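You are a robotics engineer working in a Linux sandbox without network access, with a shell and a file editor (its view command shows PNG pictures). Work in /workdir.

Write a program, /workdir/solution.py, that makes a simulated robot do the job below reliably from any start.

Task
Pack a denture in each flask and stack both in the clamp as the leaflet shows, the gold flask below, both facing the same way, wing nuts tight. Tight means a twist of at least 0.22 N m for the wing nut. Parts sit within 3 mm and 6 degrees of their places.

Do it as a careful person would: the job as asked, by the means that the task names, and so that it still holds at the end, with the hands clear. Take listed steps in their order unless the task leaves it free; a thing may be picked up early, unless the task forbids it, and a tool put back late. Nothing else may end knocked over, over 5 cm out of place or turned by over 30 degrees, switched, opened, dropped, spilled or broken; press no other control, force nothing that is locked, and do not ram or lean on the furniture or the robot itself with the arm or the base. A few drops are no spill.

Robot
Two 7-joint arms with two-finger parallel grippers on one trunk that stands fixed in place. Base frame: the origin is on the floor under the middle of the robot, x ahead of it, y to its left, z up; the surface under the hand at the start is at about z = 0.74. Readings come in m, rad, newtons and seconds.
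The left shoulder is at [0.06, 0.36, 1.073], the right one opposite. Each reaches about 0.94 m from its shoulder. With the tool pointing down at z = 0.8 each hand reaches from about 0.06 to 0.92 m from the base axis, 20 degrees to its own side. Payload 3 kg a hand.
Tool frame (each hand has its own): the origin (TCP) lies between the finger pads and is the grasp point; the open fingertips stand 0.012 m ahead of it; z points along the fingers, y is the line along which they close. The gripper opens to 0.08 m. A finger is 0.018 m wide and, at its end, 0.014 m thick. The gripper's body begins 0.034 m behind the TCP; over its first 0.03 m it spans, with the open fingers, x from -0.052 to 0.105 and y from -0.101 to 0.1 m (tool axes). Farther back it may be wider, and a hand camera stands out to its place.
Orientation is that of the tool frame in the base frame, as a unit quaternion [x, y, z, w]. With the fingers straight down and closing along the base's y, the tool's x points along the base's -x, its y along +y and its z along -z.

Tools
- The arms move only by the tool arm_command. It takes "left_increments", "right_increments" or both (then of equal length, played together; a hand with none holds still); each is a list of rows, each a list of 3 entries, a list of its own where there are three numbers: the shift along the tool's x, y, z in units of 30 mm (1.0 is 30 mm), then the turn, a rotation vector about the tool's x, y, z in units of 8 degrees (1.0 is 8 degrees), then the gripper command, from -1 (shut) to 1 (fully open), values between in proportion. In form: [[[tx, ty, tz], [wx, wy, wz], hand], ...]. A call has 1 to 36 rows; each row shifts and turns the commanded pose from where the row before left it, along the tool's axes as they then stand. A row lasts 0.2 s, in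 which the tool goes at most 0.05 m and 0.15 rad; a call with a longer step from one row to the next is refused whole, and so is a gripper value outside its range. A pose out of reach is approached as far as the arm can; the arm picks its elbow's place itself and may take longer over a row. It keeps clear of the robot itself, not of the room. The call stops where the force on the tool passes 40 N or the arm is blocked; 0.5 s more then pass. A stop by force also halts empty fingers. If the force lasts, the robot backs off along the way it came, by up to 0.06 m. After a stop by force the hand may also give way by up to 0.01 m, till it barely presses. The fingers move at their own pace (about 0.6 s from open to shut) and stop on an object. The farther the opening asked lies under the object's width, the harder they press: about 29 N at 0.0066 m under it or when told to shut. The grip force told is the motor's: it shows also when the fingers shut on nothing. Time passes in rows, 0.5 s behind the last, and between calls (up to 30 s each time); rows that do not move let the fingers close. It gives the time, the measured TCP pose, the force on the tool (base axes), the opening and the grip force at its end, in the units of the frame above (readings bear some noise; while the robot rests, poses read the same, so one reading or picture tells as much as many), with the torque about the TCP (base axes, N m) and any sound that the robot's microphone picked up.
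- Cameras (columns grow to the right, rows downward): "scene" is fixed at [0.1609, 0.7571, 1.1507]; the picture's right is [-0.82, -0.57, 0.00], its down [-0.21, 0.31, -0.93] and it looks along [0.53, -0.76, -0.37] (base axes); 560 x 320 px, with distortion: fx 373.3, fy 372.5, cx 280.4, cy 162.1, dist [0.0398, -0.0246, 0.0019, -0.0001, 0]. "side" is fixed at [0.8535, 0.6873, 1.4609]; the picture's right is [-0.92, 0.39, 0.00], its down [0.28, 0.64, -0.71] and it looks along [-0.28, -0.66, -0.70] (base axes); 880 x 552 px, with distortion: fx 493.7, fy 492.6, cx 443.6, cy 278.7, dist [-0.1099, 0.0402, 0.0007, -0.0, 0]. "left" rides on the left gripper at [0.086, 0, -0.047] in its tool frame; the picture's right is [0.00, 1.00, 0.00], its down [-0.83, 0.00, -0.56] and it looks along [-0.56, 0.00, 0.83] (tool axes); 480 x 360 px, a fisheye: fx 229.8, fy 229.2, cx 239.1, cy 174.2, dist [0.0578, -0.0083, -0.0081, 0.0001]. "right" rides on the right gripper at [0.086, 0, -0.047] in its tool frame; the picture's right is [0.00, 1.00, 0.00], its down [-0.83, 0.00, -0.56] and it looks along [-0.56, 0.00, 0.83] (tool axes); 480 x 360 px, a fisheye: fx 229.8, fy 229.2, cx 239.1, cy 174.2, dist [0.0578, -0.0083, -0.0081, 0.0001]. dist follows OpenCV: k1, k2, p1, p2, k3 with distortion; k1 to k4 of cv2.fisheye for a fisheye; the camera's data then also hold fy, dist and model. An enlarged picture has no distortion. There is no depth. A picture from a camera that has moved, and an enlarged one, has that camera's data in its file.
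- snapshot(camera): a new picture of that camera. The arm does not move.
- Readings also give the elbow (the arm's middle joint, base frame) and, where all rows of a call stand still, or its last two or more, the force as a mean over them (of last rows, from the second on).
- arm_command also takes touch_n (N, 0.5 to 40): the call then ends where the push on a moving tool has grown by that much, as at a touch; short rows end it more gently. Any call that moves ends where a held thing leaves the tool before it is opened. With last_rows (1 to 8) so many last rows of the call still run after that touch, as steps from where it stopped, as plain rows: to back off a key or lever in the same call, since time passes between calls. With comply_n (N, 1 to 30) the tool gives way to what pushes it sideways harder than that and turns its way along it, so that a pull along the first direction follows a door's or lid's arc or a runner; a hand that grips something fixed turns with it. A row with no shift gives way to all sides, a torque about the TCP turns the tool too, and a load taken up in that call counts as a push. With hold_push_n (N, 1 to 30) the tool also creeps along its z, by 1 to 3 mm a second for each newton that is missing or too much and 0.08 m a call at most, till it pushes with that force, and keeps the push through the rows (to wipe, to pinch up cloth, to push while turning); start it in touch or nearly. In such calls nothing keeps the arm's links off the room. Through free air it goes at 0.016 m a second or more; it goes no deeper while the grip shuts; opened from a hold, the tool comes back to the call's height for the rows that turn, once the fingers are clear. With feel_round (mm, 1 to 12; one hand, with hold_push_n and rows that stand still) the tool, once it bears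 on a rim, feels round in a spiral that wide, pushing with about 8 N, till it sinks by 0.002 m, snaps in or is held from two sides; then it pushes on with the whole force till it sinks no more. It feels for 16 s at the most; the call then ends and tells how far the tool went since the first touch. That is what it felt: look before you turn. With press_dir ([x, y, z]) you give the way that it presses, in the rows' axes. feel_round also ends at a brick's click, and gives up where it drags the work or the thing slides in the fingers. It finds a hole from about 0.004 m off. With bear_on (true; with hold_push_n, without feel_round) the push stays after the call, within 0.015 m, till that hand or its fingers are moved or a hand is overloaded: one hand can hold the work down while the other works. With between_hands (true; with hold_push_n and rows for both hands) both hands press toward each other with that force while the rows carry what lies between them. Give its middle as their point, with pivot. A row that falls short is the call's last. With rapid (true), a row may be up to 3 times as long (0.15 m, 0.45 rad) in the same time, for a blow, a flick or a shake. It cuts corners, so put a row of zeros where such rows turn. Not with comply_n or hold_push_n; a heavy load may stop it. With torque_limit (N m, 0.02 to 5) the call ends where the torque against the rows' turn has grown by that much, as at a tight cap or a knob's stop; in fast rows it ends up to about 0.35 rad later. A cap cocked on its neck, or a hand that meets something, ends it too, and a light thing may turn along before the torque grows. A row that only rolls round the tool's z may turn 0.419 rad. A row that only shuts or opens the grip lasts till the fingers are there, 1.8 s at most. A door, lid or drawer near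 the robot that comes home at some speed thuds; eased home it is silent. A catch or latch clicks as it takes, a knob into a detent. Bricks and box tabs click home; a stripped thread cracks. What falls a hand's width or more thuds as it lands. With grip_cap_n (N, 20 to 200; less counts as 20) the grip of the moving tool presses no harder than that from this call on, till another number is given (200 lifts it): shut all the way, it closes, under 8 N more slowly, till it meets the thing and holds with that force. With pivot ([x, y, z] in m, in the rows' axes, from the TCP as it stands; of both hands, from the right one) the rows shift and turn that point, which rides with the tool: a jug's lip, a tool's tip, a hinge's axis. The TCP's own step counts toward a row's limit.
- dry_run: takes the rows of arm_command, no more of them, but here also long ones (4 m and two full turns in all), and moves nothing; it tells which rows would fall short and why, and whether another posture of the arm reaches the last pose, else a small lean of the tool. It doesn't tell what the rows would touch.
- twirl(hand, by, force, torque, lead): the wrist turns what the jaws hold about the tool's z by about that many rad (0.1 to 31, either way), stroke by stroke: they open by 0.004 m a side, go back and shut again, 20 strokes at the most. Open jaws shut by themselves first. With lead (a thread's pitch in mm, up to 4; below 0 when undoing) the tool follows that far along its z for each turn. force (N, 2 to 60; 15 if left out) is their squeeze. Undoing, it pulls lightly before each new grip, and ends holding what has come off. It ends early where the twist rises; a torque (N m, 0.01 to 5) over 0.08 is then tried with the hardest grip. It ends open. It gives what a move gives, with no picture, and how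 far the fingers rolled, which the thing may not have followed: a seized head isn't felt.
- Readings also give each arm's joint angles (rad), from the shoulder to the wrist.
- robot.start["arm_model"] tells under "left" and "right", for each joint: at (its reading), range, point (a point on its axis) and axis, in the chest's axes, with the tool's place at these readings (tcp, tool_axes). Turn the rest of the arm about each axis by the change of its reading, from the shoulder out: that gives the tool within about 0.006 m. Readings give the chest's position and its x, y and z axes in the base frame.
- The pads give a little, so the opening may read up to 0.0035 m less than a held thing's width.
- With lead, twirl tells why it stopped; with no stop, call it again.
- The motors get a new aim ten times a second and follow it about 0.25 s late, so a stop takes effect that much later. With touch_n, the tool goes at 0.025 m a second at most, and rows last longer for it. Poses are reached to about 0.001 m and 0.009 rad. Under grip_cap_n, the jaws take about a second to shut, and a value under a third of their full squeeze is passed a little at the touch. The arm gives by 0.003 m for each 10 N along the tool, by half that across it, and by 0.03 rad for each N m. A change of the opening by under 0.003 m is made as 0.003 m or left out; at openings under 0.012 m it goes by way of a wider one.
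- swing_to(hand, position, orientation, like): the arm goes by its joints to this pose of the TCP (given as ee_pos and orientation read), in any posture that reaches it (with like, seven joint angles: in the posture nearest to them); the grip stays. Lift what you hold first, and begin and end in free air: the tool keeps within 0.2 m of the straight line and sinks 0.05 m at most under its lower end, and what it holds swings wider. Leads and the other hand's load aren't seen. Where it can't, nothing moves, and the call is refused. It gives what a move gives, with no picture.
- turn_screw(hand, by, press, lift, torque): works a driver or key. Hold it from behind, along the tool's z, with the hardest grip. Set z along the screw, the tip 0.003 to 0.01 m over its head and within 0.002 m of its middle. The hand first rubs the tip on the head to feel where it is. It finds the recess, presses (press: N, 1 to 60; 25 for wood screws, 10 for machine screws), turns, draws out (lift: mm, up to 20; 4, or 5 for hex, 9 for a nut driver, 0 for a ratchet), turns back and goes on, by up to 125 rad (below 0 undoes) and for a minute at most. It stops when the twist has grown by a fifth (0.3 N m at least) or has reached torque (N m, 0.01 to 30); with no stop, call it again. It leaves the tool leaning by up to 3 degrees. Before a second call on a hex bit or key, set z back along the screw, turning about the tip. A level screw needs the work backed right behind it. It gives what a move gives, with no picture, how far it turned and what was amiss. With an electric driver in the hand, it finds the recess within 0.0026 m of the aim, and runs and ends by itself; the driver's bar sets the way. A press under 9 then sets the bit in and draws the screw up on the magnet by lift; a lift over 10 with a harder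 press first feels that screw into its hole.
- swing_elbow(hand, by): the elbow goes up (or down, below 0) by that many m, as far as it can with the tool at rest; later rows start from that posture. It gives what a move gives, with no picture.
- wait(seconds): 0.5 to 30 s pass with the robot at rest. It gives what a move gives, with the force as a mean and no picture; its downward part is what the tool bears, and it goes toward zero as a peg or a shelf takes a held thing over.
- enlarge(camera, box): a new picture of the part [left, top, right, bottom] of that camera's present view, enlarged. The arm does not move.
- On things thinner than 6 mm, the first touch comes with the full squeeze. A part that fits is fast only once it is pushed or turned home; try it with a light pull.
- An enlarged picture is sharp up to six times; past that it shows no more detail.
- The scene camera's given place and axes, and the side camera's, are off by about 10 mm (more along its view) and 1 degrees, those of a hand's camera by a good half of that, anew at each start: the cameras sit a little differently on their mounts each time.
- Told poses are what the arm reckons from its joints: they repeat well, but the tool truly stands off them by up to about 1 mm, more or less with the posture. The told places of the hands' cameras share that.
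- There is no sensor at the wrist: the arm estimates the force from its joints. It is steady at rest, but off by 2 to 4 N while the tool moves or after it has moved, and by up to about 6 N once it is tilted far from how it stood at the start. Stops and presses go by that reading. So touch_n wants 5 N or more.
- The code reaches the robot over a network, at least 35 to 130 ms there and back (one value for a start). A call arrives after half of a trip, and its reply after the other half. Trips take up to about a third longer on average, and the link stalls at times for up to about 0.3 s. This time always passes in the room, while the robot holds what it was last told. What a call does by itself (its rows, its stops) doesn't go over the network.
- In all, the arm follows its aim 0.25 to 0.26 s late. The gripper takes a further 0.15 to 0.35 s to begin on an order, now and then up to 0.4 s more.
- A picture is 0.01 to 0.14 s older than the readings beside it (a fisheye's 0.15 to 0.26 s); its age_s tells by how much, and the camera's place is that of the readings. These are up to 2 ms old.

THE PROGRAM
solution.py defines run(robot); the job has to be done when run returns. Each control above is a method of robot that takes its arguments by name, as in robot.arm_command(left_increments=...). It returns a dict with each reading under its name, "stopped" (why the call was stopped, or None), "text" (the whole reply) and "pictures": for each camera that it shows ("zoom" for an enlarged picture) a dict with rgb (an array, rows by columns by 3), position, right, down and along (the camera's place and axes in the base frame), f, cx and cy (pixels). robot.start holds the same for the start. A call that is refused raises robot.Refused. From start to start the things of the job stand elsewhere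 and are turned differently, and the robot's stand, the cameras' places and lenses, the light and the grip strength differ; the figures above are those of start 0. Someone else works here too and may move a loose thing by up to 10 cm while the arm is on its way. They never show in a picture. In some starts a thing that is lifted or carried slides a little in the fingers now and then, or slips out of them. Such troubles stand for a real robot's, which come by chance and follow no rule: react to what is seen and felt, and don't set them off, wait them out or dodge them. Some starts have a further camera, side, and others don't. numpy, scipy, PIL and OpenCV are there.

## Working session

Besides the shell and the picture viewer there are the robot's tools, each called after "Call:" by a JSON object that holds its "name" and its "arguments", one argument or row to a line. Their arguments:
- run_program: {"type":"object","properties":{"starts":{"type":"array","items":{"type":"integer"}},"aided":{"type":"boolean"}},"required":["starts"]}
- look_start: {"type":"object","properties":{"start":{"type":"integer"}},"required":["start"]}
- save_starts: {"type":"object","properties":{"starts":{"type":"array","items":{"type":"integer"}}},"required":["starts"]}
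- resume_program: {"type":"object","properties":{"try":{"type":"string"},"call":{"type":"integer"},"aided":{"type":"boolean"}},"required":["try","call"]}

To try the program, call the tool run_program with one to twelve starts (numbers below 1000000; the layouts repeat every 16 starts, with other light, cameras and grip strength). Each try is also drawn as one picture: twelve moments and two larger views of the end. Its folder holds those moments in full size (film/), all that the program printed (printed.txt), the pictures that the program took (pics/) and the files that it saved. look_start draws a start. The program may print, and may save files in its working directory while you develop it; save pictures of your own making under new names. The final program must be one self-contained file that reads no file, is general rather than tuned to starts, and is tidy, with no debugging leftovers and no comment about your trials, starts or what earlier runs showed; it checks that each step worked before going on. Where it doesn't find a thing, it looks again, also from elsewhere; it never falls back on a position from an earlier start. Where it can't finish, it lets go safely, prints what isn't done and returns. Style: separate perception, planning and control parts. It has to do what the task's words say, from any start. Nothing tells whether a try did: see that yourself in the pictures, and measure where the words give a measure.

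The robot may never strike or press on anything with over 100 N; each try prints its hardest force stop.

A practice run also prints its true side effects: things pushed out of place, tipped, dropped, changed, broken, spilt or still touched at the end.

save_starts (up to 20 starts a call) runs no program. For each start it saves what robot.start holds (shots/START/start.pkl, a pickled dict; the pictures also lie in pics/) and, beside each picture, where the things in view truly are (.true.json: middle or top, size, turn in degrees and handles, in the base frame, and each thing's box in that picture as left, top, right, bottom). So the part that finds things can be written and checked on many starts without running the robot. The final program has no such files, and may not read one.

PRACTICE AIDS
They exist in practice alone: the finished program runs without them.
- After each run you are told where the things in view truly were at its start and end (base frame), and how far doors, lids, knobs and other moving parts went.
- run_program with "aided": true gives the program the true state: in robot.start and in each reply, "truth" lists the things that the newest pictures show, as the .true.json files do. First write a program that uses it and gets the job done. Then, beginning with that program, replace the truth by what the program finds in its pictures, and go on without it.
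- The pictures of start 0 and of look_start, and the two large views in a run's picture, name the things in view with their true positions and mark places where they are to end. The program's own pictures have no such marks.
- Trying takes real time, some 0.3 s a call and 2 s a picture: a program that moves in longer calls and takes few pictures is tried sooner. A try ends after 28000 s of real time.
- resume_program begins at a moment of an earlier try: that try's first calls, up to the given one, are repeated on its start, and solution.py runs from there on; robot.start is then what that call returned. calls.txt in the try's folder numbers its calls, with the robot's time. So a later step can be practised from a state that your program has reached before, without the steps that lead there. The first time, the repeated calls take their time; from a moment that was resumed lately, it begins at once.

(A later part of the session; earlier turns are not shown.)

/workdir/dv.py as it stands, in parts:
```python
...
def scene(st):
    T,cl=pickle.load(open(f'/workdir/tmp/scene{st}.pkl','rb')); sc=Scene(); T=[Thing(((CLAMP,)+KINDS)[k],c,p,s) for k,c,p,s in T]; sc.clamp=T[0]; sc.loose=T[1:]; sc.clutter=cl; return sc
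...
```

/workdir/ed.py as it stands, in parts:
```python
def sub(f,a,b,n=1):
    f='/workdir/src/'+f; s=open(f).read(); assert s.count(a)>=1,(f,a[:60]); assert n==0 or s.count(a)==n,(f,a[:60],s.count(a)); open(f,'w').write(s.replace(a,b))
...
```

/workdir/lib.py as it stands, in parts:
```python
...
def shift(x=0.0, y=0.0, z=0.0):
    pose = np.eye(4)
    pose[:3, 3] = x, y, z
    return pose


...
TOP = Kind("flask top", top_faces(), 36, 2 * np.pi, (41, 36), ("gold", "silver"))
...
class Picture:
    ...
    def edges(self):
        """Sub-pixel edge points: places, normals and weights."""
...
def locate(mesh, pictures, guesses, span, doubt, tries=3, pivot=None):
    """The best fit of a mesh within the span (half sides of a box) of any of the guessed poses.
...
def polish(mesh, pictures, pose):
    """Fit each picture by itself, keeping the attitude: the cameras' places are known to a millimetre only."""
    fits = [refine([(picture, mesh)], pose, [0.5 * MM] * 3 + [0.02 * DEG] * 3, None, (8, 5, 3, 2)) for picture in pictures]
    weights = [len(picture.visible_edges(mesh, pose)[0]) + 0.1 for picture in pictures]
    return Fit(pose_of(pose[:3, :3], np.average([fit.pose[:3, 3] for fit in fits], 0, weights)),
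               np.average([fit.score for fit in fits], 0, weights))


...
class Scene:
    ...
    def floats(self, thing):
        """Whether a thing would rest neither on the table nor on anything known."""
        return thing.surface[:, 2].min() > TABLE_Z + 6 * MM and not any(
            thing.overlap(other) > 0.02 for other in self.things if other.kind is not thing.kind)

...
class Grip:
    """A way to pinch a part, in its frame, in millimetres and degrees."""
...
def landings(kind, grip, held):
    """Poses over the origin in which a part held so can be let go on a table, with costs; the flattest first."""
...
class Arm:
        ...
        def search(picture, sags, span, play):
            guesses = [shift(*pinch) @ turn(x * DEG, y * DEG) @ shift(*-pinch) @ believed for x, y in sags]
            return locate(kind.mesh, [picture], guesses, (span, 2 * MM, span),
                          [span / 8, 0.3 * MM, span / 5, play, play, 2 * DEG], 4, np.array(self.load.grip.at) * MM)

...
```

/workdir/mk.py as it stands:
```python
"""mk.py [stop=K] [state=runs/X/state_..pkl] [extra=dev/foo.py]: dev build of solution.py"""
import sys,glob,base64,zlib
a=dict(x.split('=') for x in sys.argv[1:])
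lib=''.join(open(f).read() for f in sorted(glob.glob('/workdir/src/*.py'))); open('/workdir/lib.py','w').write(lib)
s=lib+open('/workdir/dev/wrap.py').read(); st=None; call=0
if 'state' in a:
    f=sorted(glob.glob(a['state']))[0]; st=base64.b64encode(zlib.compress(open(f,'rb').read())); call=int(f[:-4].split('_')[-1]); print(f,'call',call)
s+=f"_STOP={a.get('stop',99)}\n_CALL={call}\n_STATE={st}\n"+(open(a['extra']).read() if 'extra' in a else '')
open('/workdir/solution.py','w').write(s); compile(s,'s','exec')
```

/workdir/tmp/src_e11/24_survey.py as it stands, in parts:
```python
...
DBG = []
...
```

```bash
cd /workdir && sed -n 261,502p src/50_job.py
```

```text
        colour = next((later.colour for later in self.steps[len(scene.stack):] if later.kind is LID), None)
        mates = [thing for thing in scene.loose if thing.kind in (TOP, LID) and thing.colour == colour]
        nearest = sorted(scene.loose, key=lambda thing: sum(distance(thing.pose, mate.pose) for mate in mates))
        fitting = [thing for thing in nearest + scene.doubtful if thing.kind is step.kind and thing.colour == step.colour]
        in_the_way = [thing for thing in fitting if not thing.score and scene.on_clamp(thing)]
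        for thing in sorted(fitting, key=lambda thing: (thing not in in_the_way, len(thing.failures) // 3)):
            if thing in scene.loose and not thing.kind.small and thing.score > 0.75 and self.surveys == 1:
                return thing
            (scene.loose if thing in scene.loose else scene.doubtful).remove(thing)
            glance = thing.score
            found = self.inspect(thing, (30 if not glance else 8 if thing.kind.small else 16) * MM)
            if found and max(glance, thing.score) > 0.62 - 0.015 * self.setbacks and not scene.accounts_for(thing):
                scene.loose.append(thing)
                return thing
        raise Mishap(f"no {step.kind.name} in sight")

    def fetch(self, step):
        """Take a part so that it can go to its seat. Returns the arm, and the turn of the seat that suits it."""
        thing, seat = self.find(step), self.seat_of(step)
        for rider in self.scene.riders(thing):
            if self.inspect(rider) and rider in self.scene.riders(thing):
                self.set_aside(rider)
        if thing.kind is BAR:
            self.loosen(thing)
        for detours in range(4):
            obstacles = self.scene.obstacles(thing)
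            places = Places(self.targets(thing, seat), obstacles)
            pinch = tilt_of(thing.pose) < 8 * DEG and plan_pinch(thing, obstacles, places.cost, thing.kind is NUT)
            detour = pinch and pinch.cost > 12 and not detours and plan_detour(thing, obstacles)
            if pinch and not (detour and (detour.cost + 8 < pinch.cost or hemmed_in(thing, detour))):
                return self.pick(thing, pinch), inverse(seat) @ places.best(pinch.side, pinch.grip, pinch.held)[1]
            self.set_aside(thing)
        raise Mishap(f"no way to bring the {thing.kind.name} to its seat")

    def choose_release(self, arm, seat):
        """The pose in which to let the load go for its seat, given how it sits in the fingers."""
        thing = arm.load.thing
        poses = [(pose, cost + 3 * np.linalg.norm(turn_between(thing.pose, pose))) for pose, cost in self.targets(thing, seat)]
        _, target = Places(poses, self.scene.obstacles(thing), 0).best(arm.side, arm.load.grip, arm.load.pose)
        if target is None:
            raise Mishap(f"the {thing.kind.name} sits badly in the fingers")
        return target

    def aim_at_stack(self, arm, step, twist):
        """Hold a flask's part just over its seat, and return the pose in which to let it go."""
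        support = self.support_of(step)

        def hover(height):
            return raised(self.seat_of(step) @ twist @ inverse(arm.load.pose), height)

        arm.travel(at_least(hover(0), arm.clear_height(hover(0))), hover(0))
        self.check_load(arm)
        self.find_clamp(arm)
        pictures = [arm.look_at(support)]
        twist = inverse(self.seat_of(step)) @ self.choose_release(arm, self.seat_of(step))
        arm.move(at_least(hover(0), max(arm.tool[2, 3], arm.clear_height(hover(0)))))
        arm.creep(hover((step.entry + 55) * MM))
        self.track(support, pictures + [arm.look_at(support)], 5 * MM, 0.33)
        arm.creep(hover((step.entry + 10) * MM))
        self.check_load(arm)
        arm.creep(hover((step.entry + 5) * MM))
        arm.settle(hover((step.entry + 3) * MM))
        return self.seat_of(step) @ twist

    def find_clamp(self, arm):
        """Follow the clamp if it has shifted, unless the load hides it."""
        clamp = self.scene.clamp
        before = clamp.pose
        pictures = [arm.look(apply(before, CLAMP.mesh.corners * (1, 1, 0.1)), 10 * MM)]
        if len(self.unblocked(pictures, clamp)[0].visible_edges(CLAMP.mesh, before)[0]) > 80:
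            self.track(clamp, pictures, 10 * MM, 0.35)
        after, clamp.pose = clamp.pose, before
        if distance(before, after) > 3 * MM or abs(yaw_of(inverse(before) @ after)) > 1.5 * DEG:
            self.scene.move_clamp(after)

    def aim_at_posts(self, arm, step, twist):
        """Hold a part just over the tips of its posts, and return its seat as measured."""
        posts = [self.post(index) for index in step.posts]

        def hover(height, aside=0.0):
            seat = self.seat_of(step, posts) @ twist
            return raised(seat, posts[0].pose[2, 3] + height - seat[2, 3]) @ inverse(arm.load.pose) @ shift(y=aside)

        tips = np.vstack([post.pose[:3, 3] + grid_moves([7 * MM] * 3, 7 * MM) for post in posts])
        asides = (np.array([36, 52, 68]) + 0.7 * arm.load.grip.width) * MM
        first, second = (hover(0.025, max(way * asides, key=lambda aside: arm.sees(hover(0.025, aside), tips) - 4 * abs(aside)))
                         for way in (-1, 1))
        arm.travel(first, hover(-0.02))
        pictures = [[arm.look_at(post) for post in posts]]
        arm.move(second)
        pictures.append([arm.look_at(post) for post in posts])
        for post, pair in zip(posts, zip(*pictures)):
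            self.track(post, pair, 6 * MM, 0.3)
        arm.move(hover(0.01), step=0.025)
        self.check_load(arm)
        arm.settle(hover(0.003))
        return self.seat_of(step, posts) @ twist

    def book_if_seated(self, thing, step):
        """Count a part to the stack if it lies in its seat."""
        seat = nearest_twin(thing.kind if self.scene.stack else CLAMP, self.seat_of(step), thing.pose)
        if distance(thing.pose, seat) > (6 if step.posts else 4) * MM or np.linalg.norm(turn_between(thing.pose, seat)) > \
                (12 if thing.kind.small else 5) * DEG:
            return False
        thing.pose = levelled(thing.pose, seat[2, 3])
        self.scene.loose.remove(thing)
        self.scene.stack.append(thing)
        return True

    def look_back(self, arm, thing, seat):
        """See how a part lies that was let go on the stack."""
        thing.pose = seat
        pictures = [arm.look_at(thing)]
        arm.move(raised(arm.tool, 0.06))
        pictures = self.unblocked(pictures + [arm.look_at(thing)], thing)
        fits = [locate(thing.kind.mesh, pictures, [seat], [4 * MM] * 3, doubt) for doubt in (FLAT_DOUBT, FREE_DOUBT)]
        fit = plainest([polish(thing.kind.mesh, pictures, pose) for pose in [seat] + [fit.pose for fit in fits]], 0.08)
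        if fit.score < 0.4:
            raise Mishap(f"the {thing.kind.name} doesn't show in its seat")
        thing.pose = fit.pose

    def fit_part(self, step):
        arm, twist = self.fetch(step)
        thing = arm.load.thing
        aim = self.aim_at_posts if step.posts else self.aim_at_stack
        target = aim(arm, step, twist)
        self.insert(arm, target)
        self.let_go(arm)
        self.look_back(arm, thing, target if step.posts else nearest_twin(CLAMP, self.seat_of(step), target))
        if not self.book_if_seated(thing, step):
            raise Mishap(f"the {thing.kind.name} isn't seated")

    def face_nut(self, arm, nut):
        """Bring the open fingers round a nut, and see how high it stands and where its wings point."""
        tool, _ = plan_stroke(arm.side, nut.pose)
        arm.opening = 0.048
        near = distance(arm.tool, tool) < 5 * MM
        if not near:
            arm.travel(raised(tool, 0.028), tool)
        pictures = self.unblocked([arm.look_at(nut, 14 * MM)], nut)
        fit = locate(NUT.mesh, pictures, [nut.pose @ turn(z=yaw * DEG) for yaw in range(-90, 90, 10)],
                     (MM, MM, 4 * MM), [0.2 * MM, 0.2 * MM, 5 * MM, 0.3 * DEG, 0.3 * DEG, 10 * DEG], pivot=(0, 0, 0))
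        if fit.score < 0.45:
            raise Mishap("the wing nut isn't on its post")
        nut.pose = shift(*nut.pose[:2, 3], fit.pose[2, 3]) @ turn(z=yaw_of(fit.pose))
        if not near:
            arm.move(raised(plan_stroke(arm.side, nut.pose)[0], 0.028))

    def stroke(self, arm, nut, pace, torque):
        """Turn a nut as far as the wrist goes in one call. Returns whether it resisted with the torque."""
        self.face_nut(arm, nut)
        tool, angle = plan_stroke(arm.side, nut.pose)
        arm.settle(tool, 0.6 * MM)
        arm.open_to(0)
        before = arm.tool
        count = min(round(angle / pace), 36)
        arm.send([turn(z=pace) @ shift(z=THREAD_LEAD * pace)] * count, torque_limit=torque)
        resisted = "torque" in (arm.reply["stopped"] or "")
        turned = wrap(yaw_of(inverse(before) @ arm.tool) - 2) + 2
        nut.pose = nut.pose @ turn(z=-turned) @ shift(z=-THREAD_LEAD * turned)
        arm.open_to(0.048)
        return resisted

    def tighten(self):
        """Run both nuts down, then tighten them by turns so that the bar stays level."""
        arm = self.call_arm("left" if self.scene.clamp.middle[1] > 0 else "right")
        washers, nuts = self.scene.stack[-4:-2], self.scene.stack[-2:]
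        for washer, nut in zip(washers, nuts):
            for _ in range(14):
                if nut.pose[2, 3] < washer.pose[2, 3] + WASHER.height + 2 * MM or self.stroke(arm, nut, 18 * DEG, 0.5):
                    break
        for pace, torque in ((5 * DEG, 0.4), (1.8 * DEG, 0.65)):
            if not any(all([self.stroke(arm, nut, pace, torque) for nut in nuts]) for _ in range(12)):
                raise Mishap("the wing nuts don't get tight")
        if any(nut.pose[2, 3] > washer.pose[2, 3] + WASHER.height + 3 * MM for washer, nut in zip(washers, nuts)):
            raise Mishap("a wing nut sticks above its washer")

    @property
    def step(self):
        return self.steps[len(self.scene.stack)] if len(self.scene.stack) < len(self.steps) else None

    def retrieve(self, thing):
        """Look for the part last handled where it would have come to rest. Returns whether it is there."""
        on_clamp = self.scene.on_clamp(thing) and thing.kind is self.step.kind
        for floor in [self.seat_of(self.step)[2, 3]] * on_clamp + [TABLE_Z]:
            thing.pose = raised(thing.pose, floor + thing.kind.mesh.middle[2] + 15 * MM - thing.middle[2])
            if self.inspect(thing, 30 * MM):
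                if on_clamp and not self.book_if_seated(thing, self.step):
                    self.set_aside(thing)
                return True
        return False

    def recover(self):
        self.empty_hands()
        if not (self.handled in self.scene.loose and self.retrieve(self.handled)) or self.setbacks > 1:
            self.survey()

    def advance(self):
        """Do the next thing that is due."""
        for side, arm in self.arms.items():
            if arm.mount is NOMINAL_MOUNT:
                self.call_arm(side).calibrate()
        if not self.surveys:
            self.survey()
        if self.step:
            self.fit_part(self.step)
        else:
            self.tighten()
            self.done = True

    def work(self):
        """Go through the leaflet; after a mishap, empty the hands, look again and retry."""
        while not self.done and self.setbacks < self.ATTEMPTS:
            try:
                if self.setbacks and self.surveys:
                    self.recover()
                self.advance()
                self.setbacks = 0
            except (Mishap, self.robot.Refused) as mishap:
                print(f"Trouble: {mishap}.")
                self.setbacks += 1

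    def withdraw(self):
        for move in (self.empty_hands, *(arm.park for arm in self.arms.values())):
            with suppress(Mishap, self.robot.Refused):
                move()

    def report(self):
        if self.done:
            return "Both flasks are packed and clamped, and the wing nuts are tight."
        missing = [f"fit the {(step.colour + ' ') * step.kind.two_coloured}{step.kind.name}"
                   for step in self.steps[len(self.scene.stack):]]
        return f"Not done: {', '.join(missing + ['tighten the wing nuts'])}."


def run(robot):
    job = Job(robot)
    try:
        job.work()
    finally:
        job.withdraw()
        print(job.report())
```

```bash
cd /workdir; export OMP_NUM_THREADS=1 && (timeout 570 python t5.py 0 1 2 3 4 5 6 7 > tmp/t5a.txt 2>&1 & timeout 570 python t5.py 8 9 10 11 12 13 14 15 > tmp/t5b.txt 2>&1; wait); cut -c1-420 tmp/t5a.txt tmp/t5b.txt
```

```text
0 27s den(781,-113):Dr3/0t0>l2/0 bar(689,84):l13/30 (20s) DRAW[  4. 160.]l13/30>l4/0 nut(777,-39):Dr8/7t0>l2/0
1 41s lid(657,293):l11/30 bar(697,15):l17/35 (27s) DRAW[ -0. 160.]l17/35>l5/0 was(744,-26):Dr14/2t2>l2/0 nut(571,-121):Dr3/10t0>r2/0 nut(668,-123):Dr5/22t1>l2/0
2 20s dis(769,287):Rl4/18t0 l10/5 nut(636,60):Dl4/22t1>l2/0 nut(751,101):Dl3/0t0>l2/0
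3 19s dis(793,323):l10/25 den(798,226):Dl8/0t0>l3/0 nut(651,119):Dl6/22t1>r2/0
4 42s dis(773,-189):Rr5/7t0 r2/0 bar(705,50):r19/35 (32s) DRAW[  -5. -160.]r19/35>r4/0 nut(774,-56):Dr11/9t0>l1/0
5 33s dis(809,-301):Rr6/6t0 r2/0 bar(693,-57):r15/30 (26s) DRAW[ -10. -160.]r19/45>r4/0 nut(686,47):Dl6/22t0>r1/0
6 47s bar(701,66):l16/30 (27s) DRAW[ -11. -160.]r18/35>r4/0 was(796,-24):Dr28/25 HAUL[ 0. 42.]l3/0=r8/35t0>l2/0
7 54s bar(701,-21):r14/30 (26s) DRAW[  -7. -110.]r14/30>r9/25 was(804,102):Dl25/42 HAUL[ -0. -42.]r5/0=l10/35t0>l2/0 nut(774,-60):Dr10/40t0>l1/0
8 22s dis(827,234):Rl4/2t1 l9/22 den(826,160):!l31/50Dl5/22t1>l4/0 den(847,-193):Dr6/22t1>r2/0 bar(733,-32):l10/30 (15s) DRAW[ -26. -107.]r12/30>r4/0 nut(782,91):Dl5/22t0>l1/0
9 27s den(724,206):!l22/15Dl3/10t0>l3/0 bar(693,75):r17/30 (15s) DRAW[ -6. 110.]l28/50>!l15/30Dl6/22t1>l4/0
10 8s den(823,227):Dl4/0t0>l3/0 den(823,-109):Dr5/22t1>r3/0 nut(694,131):Dl4/22t1>r2/0 nut(687,36):Dr6/35t0>r2/0
11 46s bar(653,54):l12/25 (24s) DRAW[ 15. 159.]l12/25>l4/0 nut(797,-125):Dr6/22t1>r2/0 nut(814,97):Dl5/10t0>l2/0
12 35s den(743,232):!l15/20Dl3/10t0>l3/0 bar(707,69):l31/50 (23s) DRAW[-3. 70.]l32/50>!l19/45Dl10/35 nosweept0>l4/0 nut(496,15):Dr3/0t0>l1/0
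13 157s den(798,157):Dl16/22t1>l3/0 lid(699,300):l11/5 bar(746,16):r17/35 (18s) NODRAW !r21/45Dr17/35 nohaul nosweept0>r4/0 spr(845,18):!l29/39Dl29/39 pushes HAUL[-30. -30.]r21/45=r10/26t0>r2/0 spr(824,52):l10/17 nut(761,-112):Dr22/47t28>l2/0
14 14s dis(872,378):l12/20 dis(861,-193):r14/30 den(794,-73):!r26/45Dr7/10t0>l2/0
15 83s bar(756,14):r15/30 (21s) DRAW[  -2. -160.]r17/30>r4/0 was(855,-6):DNONE HAUL[-30. -30.]r15/45=r17/45 nosweept0>r2/0 nut(855,131):Dl9/40t0>r2/0
```

```bash
cd /workdir; python mk.py && cp lib.py solution.py && python - <<'E'
import ast,re,collections
s=open('solution.py').read(); t=ast.parse(s)
words=collections.Counter(re.findall(r'[A-Za-z_]\w*',s))
defs=set()
for n in ast.walk(t):
    if isinstance(n,(ast.FunctionDef,ast.ClassDef)): defs.add(n.name)
    if isinstance(n,ast.Name) and isinstance(n.ctx,ast.Store): defs.add(n.id)
    if isinstance(n,ast.Attribute) and isinstance(n.ctx,ast.Store): defs.add(n.attr)
    if isinstance(n,ast.arg): defs.add(n.arg)
    if isinstance(n,ast.alias): defs.add(n.asname or n.name)
print('once:',[d for d in defs if words[d]==1])
for f in ast.walk(t):
    if isinstance(f,ast.FunctionDef):
        st={n.id for n in ast.walk(f) if isinstance(n,ast.Name) and isinstance(n.ctx,ast.Store)}|{a.arg for a in f.args.args}
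        ld={n.id for n in ast.walk(f) if isinstance(n,ast.Name) and isinstance(n.ctx,ast.Load)}
        u=st-ld-{'_','self'}
        if u: print(f.name,u)
L=s.split('\n'); print(len(L),max(map(len,L)),sum(len(l)>130 for l in L))
for i,l in enumerate(L):
    if re.search(r'\b(open\(|pickle|DBG|TODO|truth|start \d|run \d|print\()',l): print(i+1,l.strip()[:140])
E
grep -n '#' solution.py | grep -v '# ====' | cut -c1-170 | sed 's/  */ /g' | head -90
```

```text
once: ['run']
level_maps {'weights'}
2309 136 4
2286 print(f"Trouble: {mishap}.")
2308 print(job.report())
27:# Geometry
100:# Shapes
269: level: float # height of the face that shows best from above, mm
270: period: float # turn after which it looks the same; 0 if round
271: swatch: tuple # radius and height at which its colour shows, mm
272: colours: tuple # one entry for each piece of this kind
273: screens: tuple = () # triangles round parts whose edges aren't drawn
322:# Perception
612:BENCH = np.array([(0.26, -0.52), (0.98, 0.52)]) # the part of the table that is searched
623: score: float = 0.0 # how well pictures confirm it; 0 for a mere guess
624: failures: tuple = () # poses of the tool in which it couldn't be taken
876:CHANNELS = np.float32([(1 / 3, 1 / 3, 1 / 3), (1, 0, -1)]) # brightness, and warmth, which a metal's sheen changes less
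921: self.stack = [] # parts fitted in the clamp
922: self.loose = [] # parts still to fit, and the peg board
923: self.doubtful = [] # further things that look like parts, or that were seen earlier
924: self.clutter = np.zeros((0, 3)) # points on everything else
925: self.fixtures = None # the clutter as first seen
1040:# Planning
1043:DOWN = turn(y=np.pi) # the tool pointing down, its camera toward the robot
1045:PARKED = np.array([0.38, 0.38, 1.06]) # where the left hand waits, the right one opposite
1046:MEETING = shift(0.5, 0, 1.12) # where a part passes from hand to hand
1050:ROLL_MIDDLE, ROLL_SPAN = -0.785, 2.7 # of the last joint, a margin left
1055: [(-23, -101, -100), (23, 101, -34)], # palm
1056: [(-32, -40, -104), (32, 40, -64)], # flange
1057: [(-53, -16, -88), (0, 16, -46)], # block opposite the camera
1058: [(20, -5, -105), (90, 5, -55)], # camera stalk
1059: [(73, -12, -76), (106, 12, -34)], # camera
1060: [(-26, -88, -140), (26, 88, -100)]]) # guiding grip
1127: self.hinge = -mirror * hinge # toward the side on which the forearm bulges
1182: at: tuple # the middle between the two contacts
1183: direction: float # along which the fingers close
1185: height: float # how far the pinched faces reach above the contacts
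1186: depth: float # how far the fingertips may reach below them
1188: under: bool = False # whether the hand comes from the part's underside
1267: slacks = [(5, 2.5)] + [(10, 0.0)] * (grip not in UNDER_GRIPS[BOTTOM]) # a finger barely fits in the slot
1268: ground = thing.pose if thing.kind.small else shift(z=TABLE_Z) # a large part has floors of its own
1545: support: int # how many steps back; 0 for the clamp
1546: rise: float # above the support's foot, mm
1547: entry: float = 0.0 # how far above its seat the part first meets the stack, mm
1548: posts: tuple = () # the posts that it slides over
1563:# Control
1772: wider = 8 * (y > 0.3) # so that tall things at the bench's edge show
1810: LEEWAY = 42 * MM # how far the peg board may end from its place
1817: self.handled = None # the thing that was reached for last
1818: self.hauled = np.zeros(3) # how far the peg board has been slid
2032:# The job
2041: self.setbacks = 0 # mishaps in the present step
```

```bash
cd /workdir && grep -n -A26 'def level_maps' src/*.py | cut -d- -f3- | cut -c1-150; awk 'length>130{print FILENAME": "FNR": "$0}' src/*.py; cat ed.py
```

```text
src/24_survey.py:72:def level_maps(picture, z, cell, reach):
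    """A picture's edges laid on a level over the bench: nearness maps, coverage, and the first cell's index."""
    height, width = picture.size
    frame = (picture.on_level(np.array([(0, 0), (width, 0), (width, height), (0, height)]), z)[:, :2] - BENCH[0]) / cell
    limit = ((BENCH[1] - BENCH[0]) / cell).astype(int)
    first = np.clip(frame.min(0).astype(int), 0, limit - 2)
    size = tuple(np.clip(frame.max(0).astype(int), first + 2, limit) - first)[::-1]
    places, normals, weights = (part[picture.edges[2] > 0.15] for part in picture.edges)
    points = picture.on_level(places, z)[:, :2]
    tangents = picture.on_level(places + normals @ [[0, 1], [-1, 0]], z)[:, :2] - points
    covered = cv2.fillConvexPoly(np.zeros(size, np.float32), np.round(frame - first).astype(np.int32), 1)
    maps = nearness_maps((points - BENCH[0]) / cell - first, tangents @ [[0, 1], [-1, 0]], size, reach)
    return maps, covered, first


def match_outline(maps, points, normals):
    """The mean edge nearness under an outline (in cells), for each place of its origin."""
    height, width = maps.shape[1:]
    pad = int(abs(points).max()) + 1
    votes = np.zeros((height + 2 * pad, width + 2 * pad), np.float32)
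    for (x, y), index in zip(pad - np.round(points).astype(int), direction_bins(normals)):
        votes[y:y + height, x:x + width] += maps[index]
    return votes[pad:-pad, pad:-pad] / len(points)


def peaks(values, apart, floor, count):
    """Column and row of the highest separate peaks."""
src/24_survey.py: 202:         return polish(kind.mesh, pictures, locate(kind.mesh, pictures, [shift(*middle) @ way for way in ways], span, doubt, tries).pose)
src/30_plan.py: 191:     TOP: [Grip((x, y, 12), direction, 15, 5, 4) for x, y, direction in ((0, 35.5, 90), (0, -34.5, 90), (-38.3, 10, 0), (38.3, 10, 0))],
src/30_plan.py: 343:              for pose, cost in landings(thing.kind, grip, held)[:20] for rank, spot in enumerate(spots) for yaw in range(0, 360, 30)]
src/50_job.py: 65:         floor = max([0.72 if self.scene.floats(found) else 0.45 if thing.kind.small else 0.5] + [score + 0.05 for score in beneath])
def sub(f,a,b,n=1):
    f='/workdir/src/'+f; s=open(f).read(); assert s.count(a)>=1,(f,a[:60]); assert n==0 or s.count(a)==n,(f,a[:60],s.count(a)); open(f,'w').write(s.replace(a,b))
def span(f,a,b,new):
    f='/workdir/src/'+f; s=open(f).read(); i=s.index(a); j=s.index(b,i+1) if b else len(s); open(f,'w').write(s[:i]+new+s[j:])
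```

```bash
cd /workdir && sed -n 198,203p src/24_survey.py; sed -n 341,344p src/30_plan.py; cat > e14.py <<'E'
from ed import *
sub('24_survey.py','places, normals, weights = (part[picture.edges[2] > 0.15] for part in picture.edges)','places, normals = (part[picture.edges[2] > 0.15] for part in picture.edges[:2])')
sub('24_survey.py','''        return polish(kind.mesh, pictures, locate(kind.mesh, pictures, [shift(*middle) @ way for way in ways], span, doubt, tries).pose)
''','''        rough = locate(kind.mesh, pictures, [shift(*middle) @ way for way in ways], span, doubt, tries)
        return polish(kind.mesh, pictures, rough.pose)
''')
sub('30_plan.py','''    TOP: [Grip((x, y, 12), direction, 15, 5, 4) for x, y, direction in ((0, 35.5, 90)''','''    TOP: [Grip((x, y, 12), direction, 15, 5, 4)
          for x, y, direction in ((0, 35.5, 90)''')
sub('30_plan.py','''for pose, cost in landings(thing.kind, grip, held)[:20] for rank''','''for pose, cost in landings(thing.kind, grip, held)[:20]
             for rank''')
sub('50_job.py','''        floor = max([0.72 if self.scene.floats(found) else 0.45 if thing.kind.small else 0.5] + [score + 0.05 for score in beneath])
''','''        least = 0.72 if self.scene.floats(found) else 0.45 if thing.kind.small else 0.5
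        floor = max([least] + [score + 0.05 for score in beneath])
''')
E
python e14.py && python mk.py && cp lib.py solution.py && cp lib.py tmp/lib_032.py && OMP_NUM_THREADS=1 python t4.py 3 | cut -c1-200 && python -c "import solution" && tail -5 solution.py
```

```text
def fit_anyhow(kind, pictures, middle, span):
    """Fit a part near a point, standing upright if that explains the pictures."""
    def fit(ways, play=15 * DEG, tries=4):
        doubt = FREE_DOUBT[:3] + [play] * 2 + FREE_DOUBT[5:]
        return polish(kind.mesh, pictures, locate(kind.mesh, pictures, [shift(*middle) @ way for way in ways], span, doubt, tries).pose)

    spots = free_spots(side, obstacles, thing.kind.mesh.radius + 0.01)
    poses = [(shift(*spot) @ turn(z=yaw * DEG) @ pose, 3 * cost + 0.4 * rank)
             for pose, cost in landings(thing.kind, grip, held)[:20] for rank, spot in enumerate(spots) for yaw in range(0, 360, 30)]
    return Places([(pose, cost + distrust(thing, pose @ inverse(held))) for pose, cost in poses], obstacles, 0)
3 46s n=14 min=0.00 err [1.4 0.5] sp0.87(0.79,-0.07,0)t0 sp0.84(0.62,-0.02,0)t0 wi0.74(0.74,-0.05,0)t0 wi0.70(0.65,0.12,0)t0 wa0.89(0.66,0.32,0)t0 wa0.82(0.86,-0.21,0)t0 ?wi0.40(0.67,0.44,20)t169 ?wi0
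    try:
        job.work()
    finally:
        job.withdraw()
        print(job.report())
```

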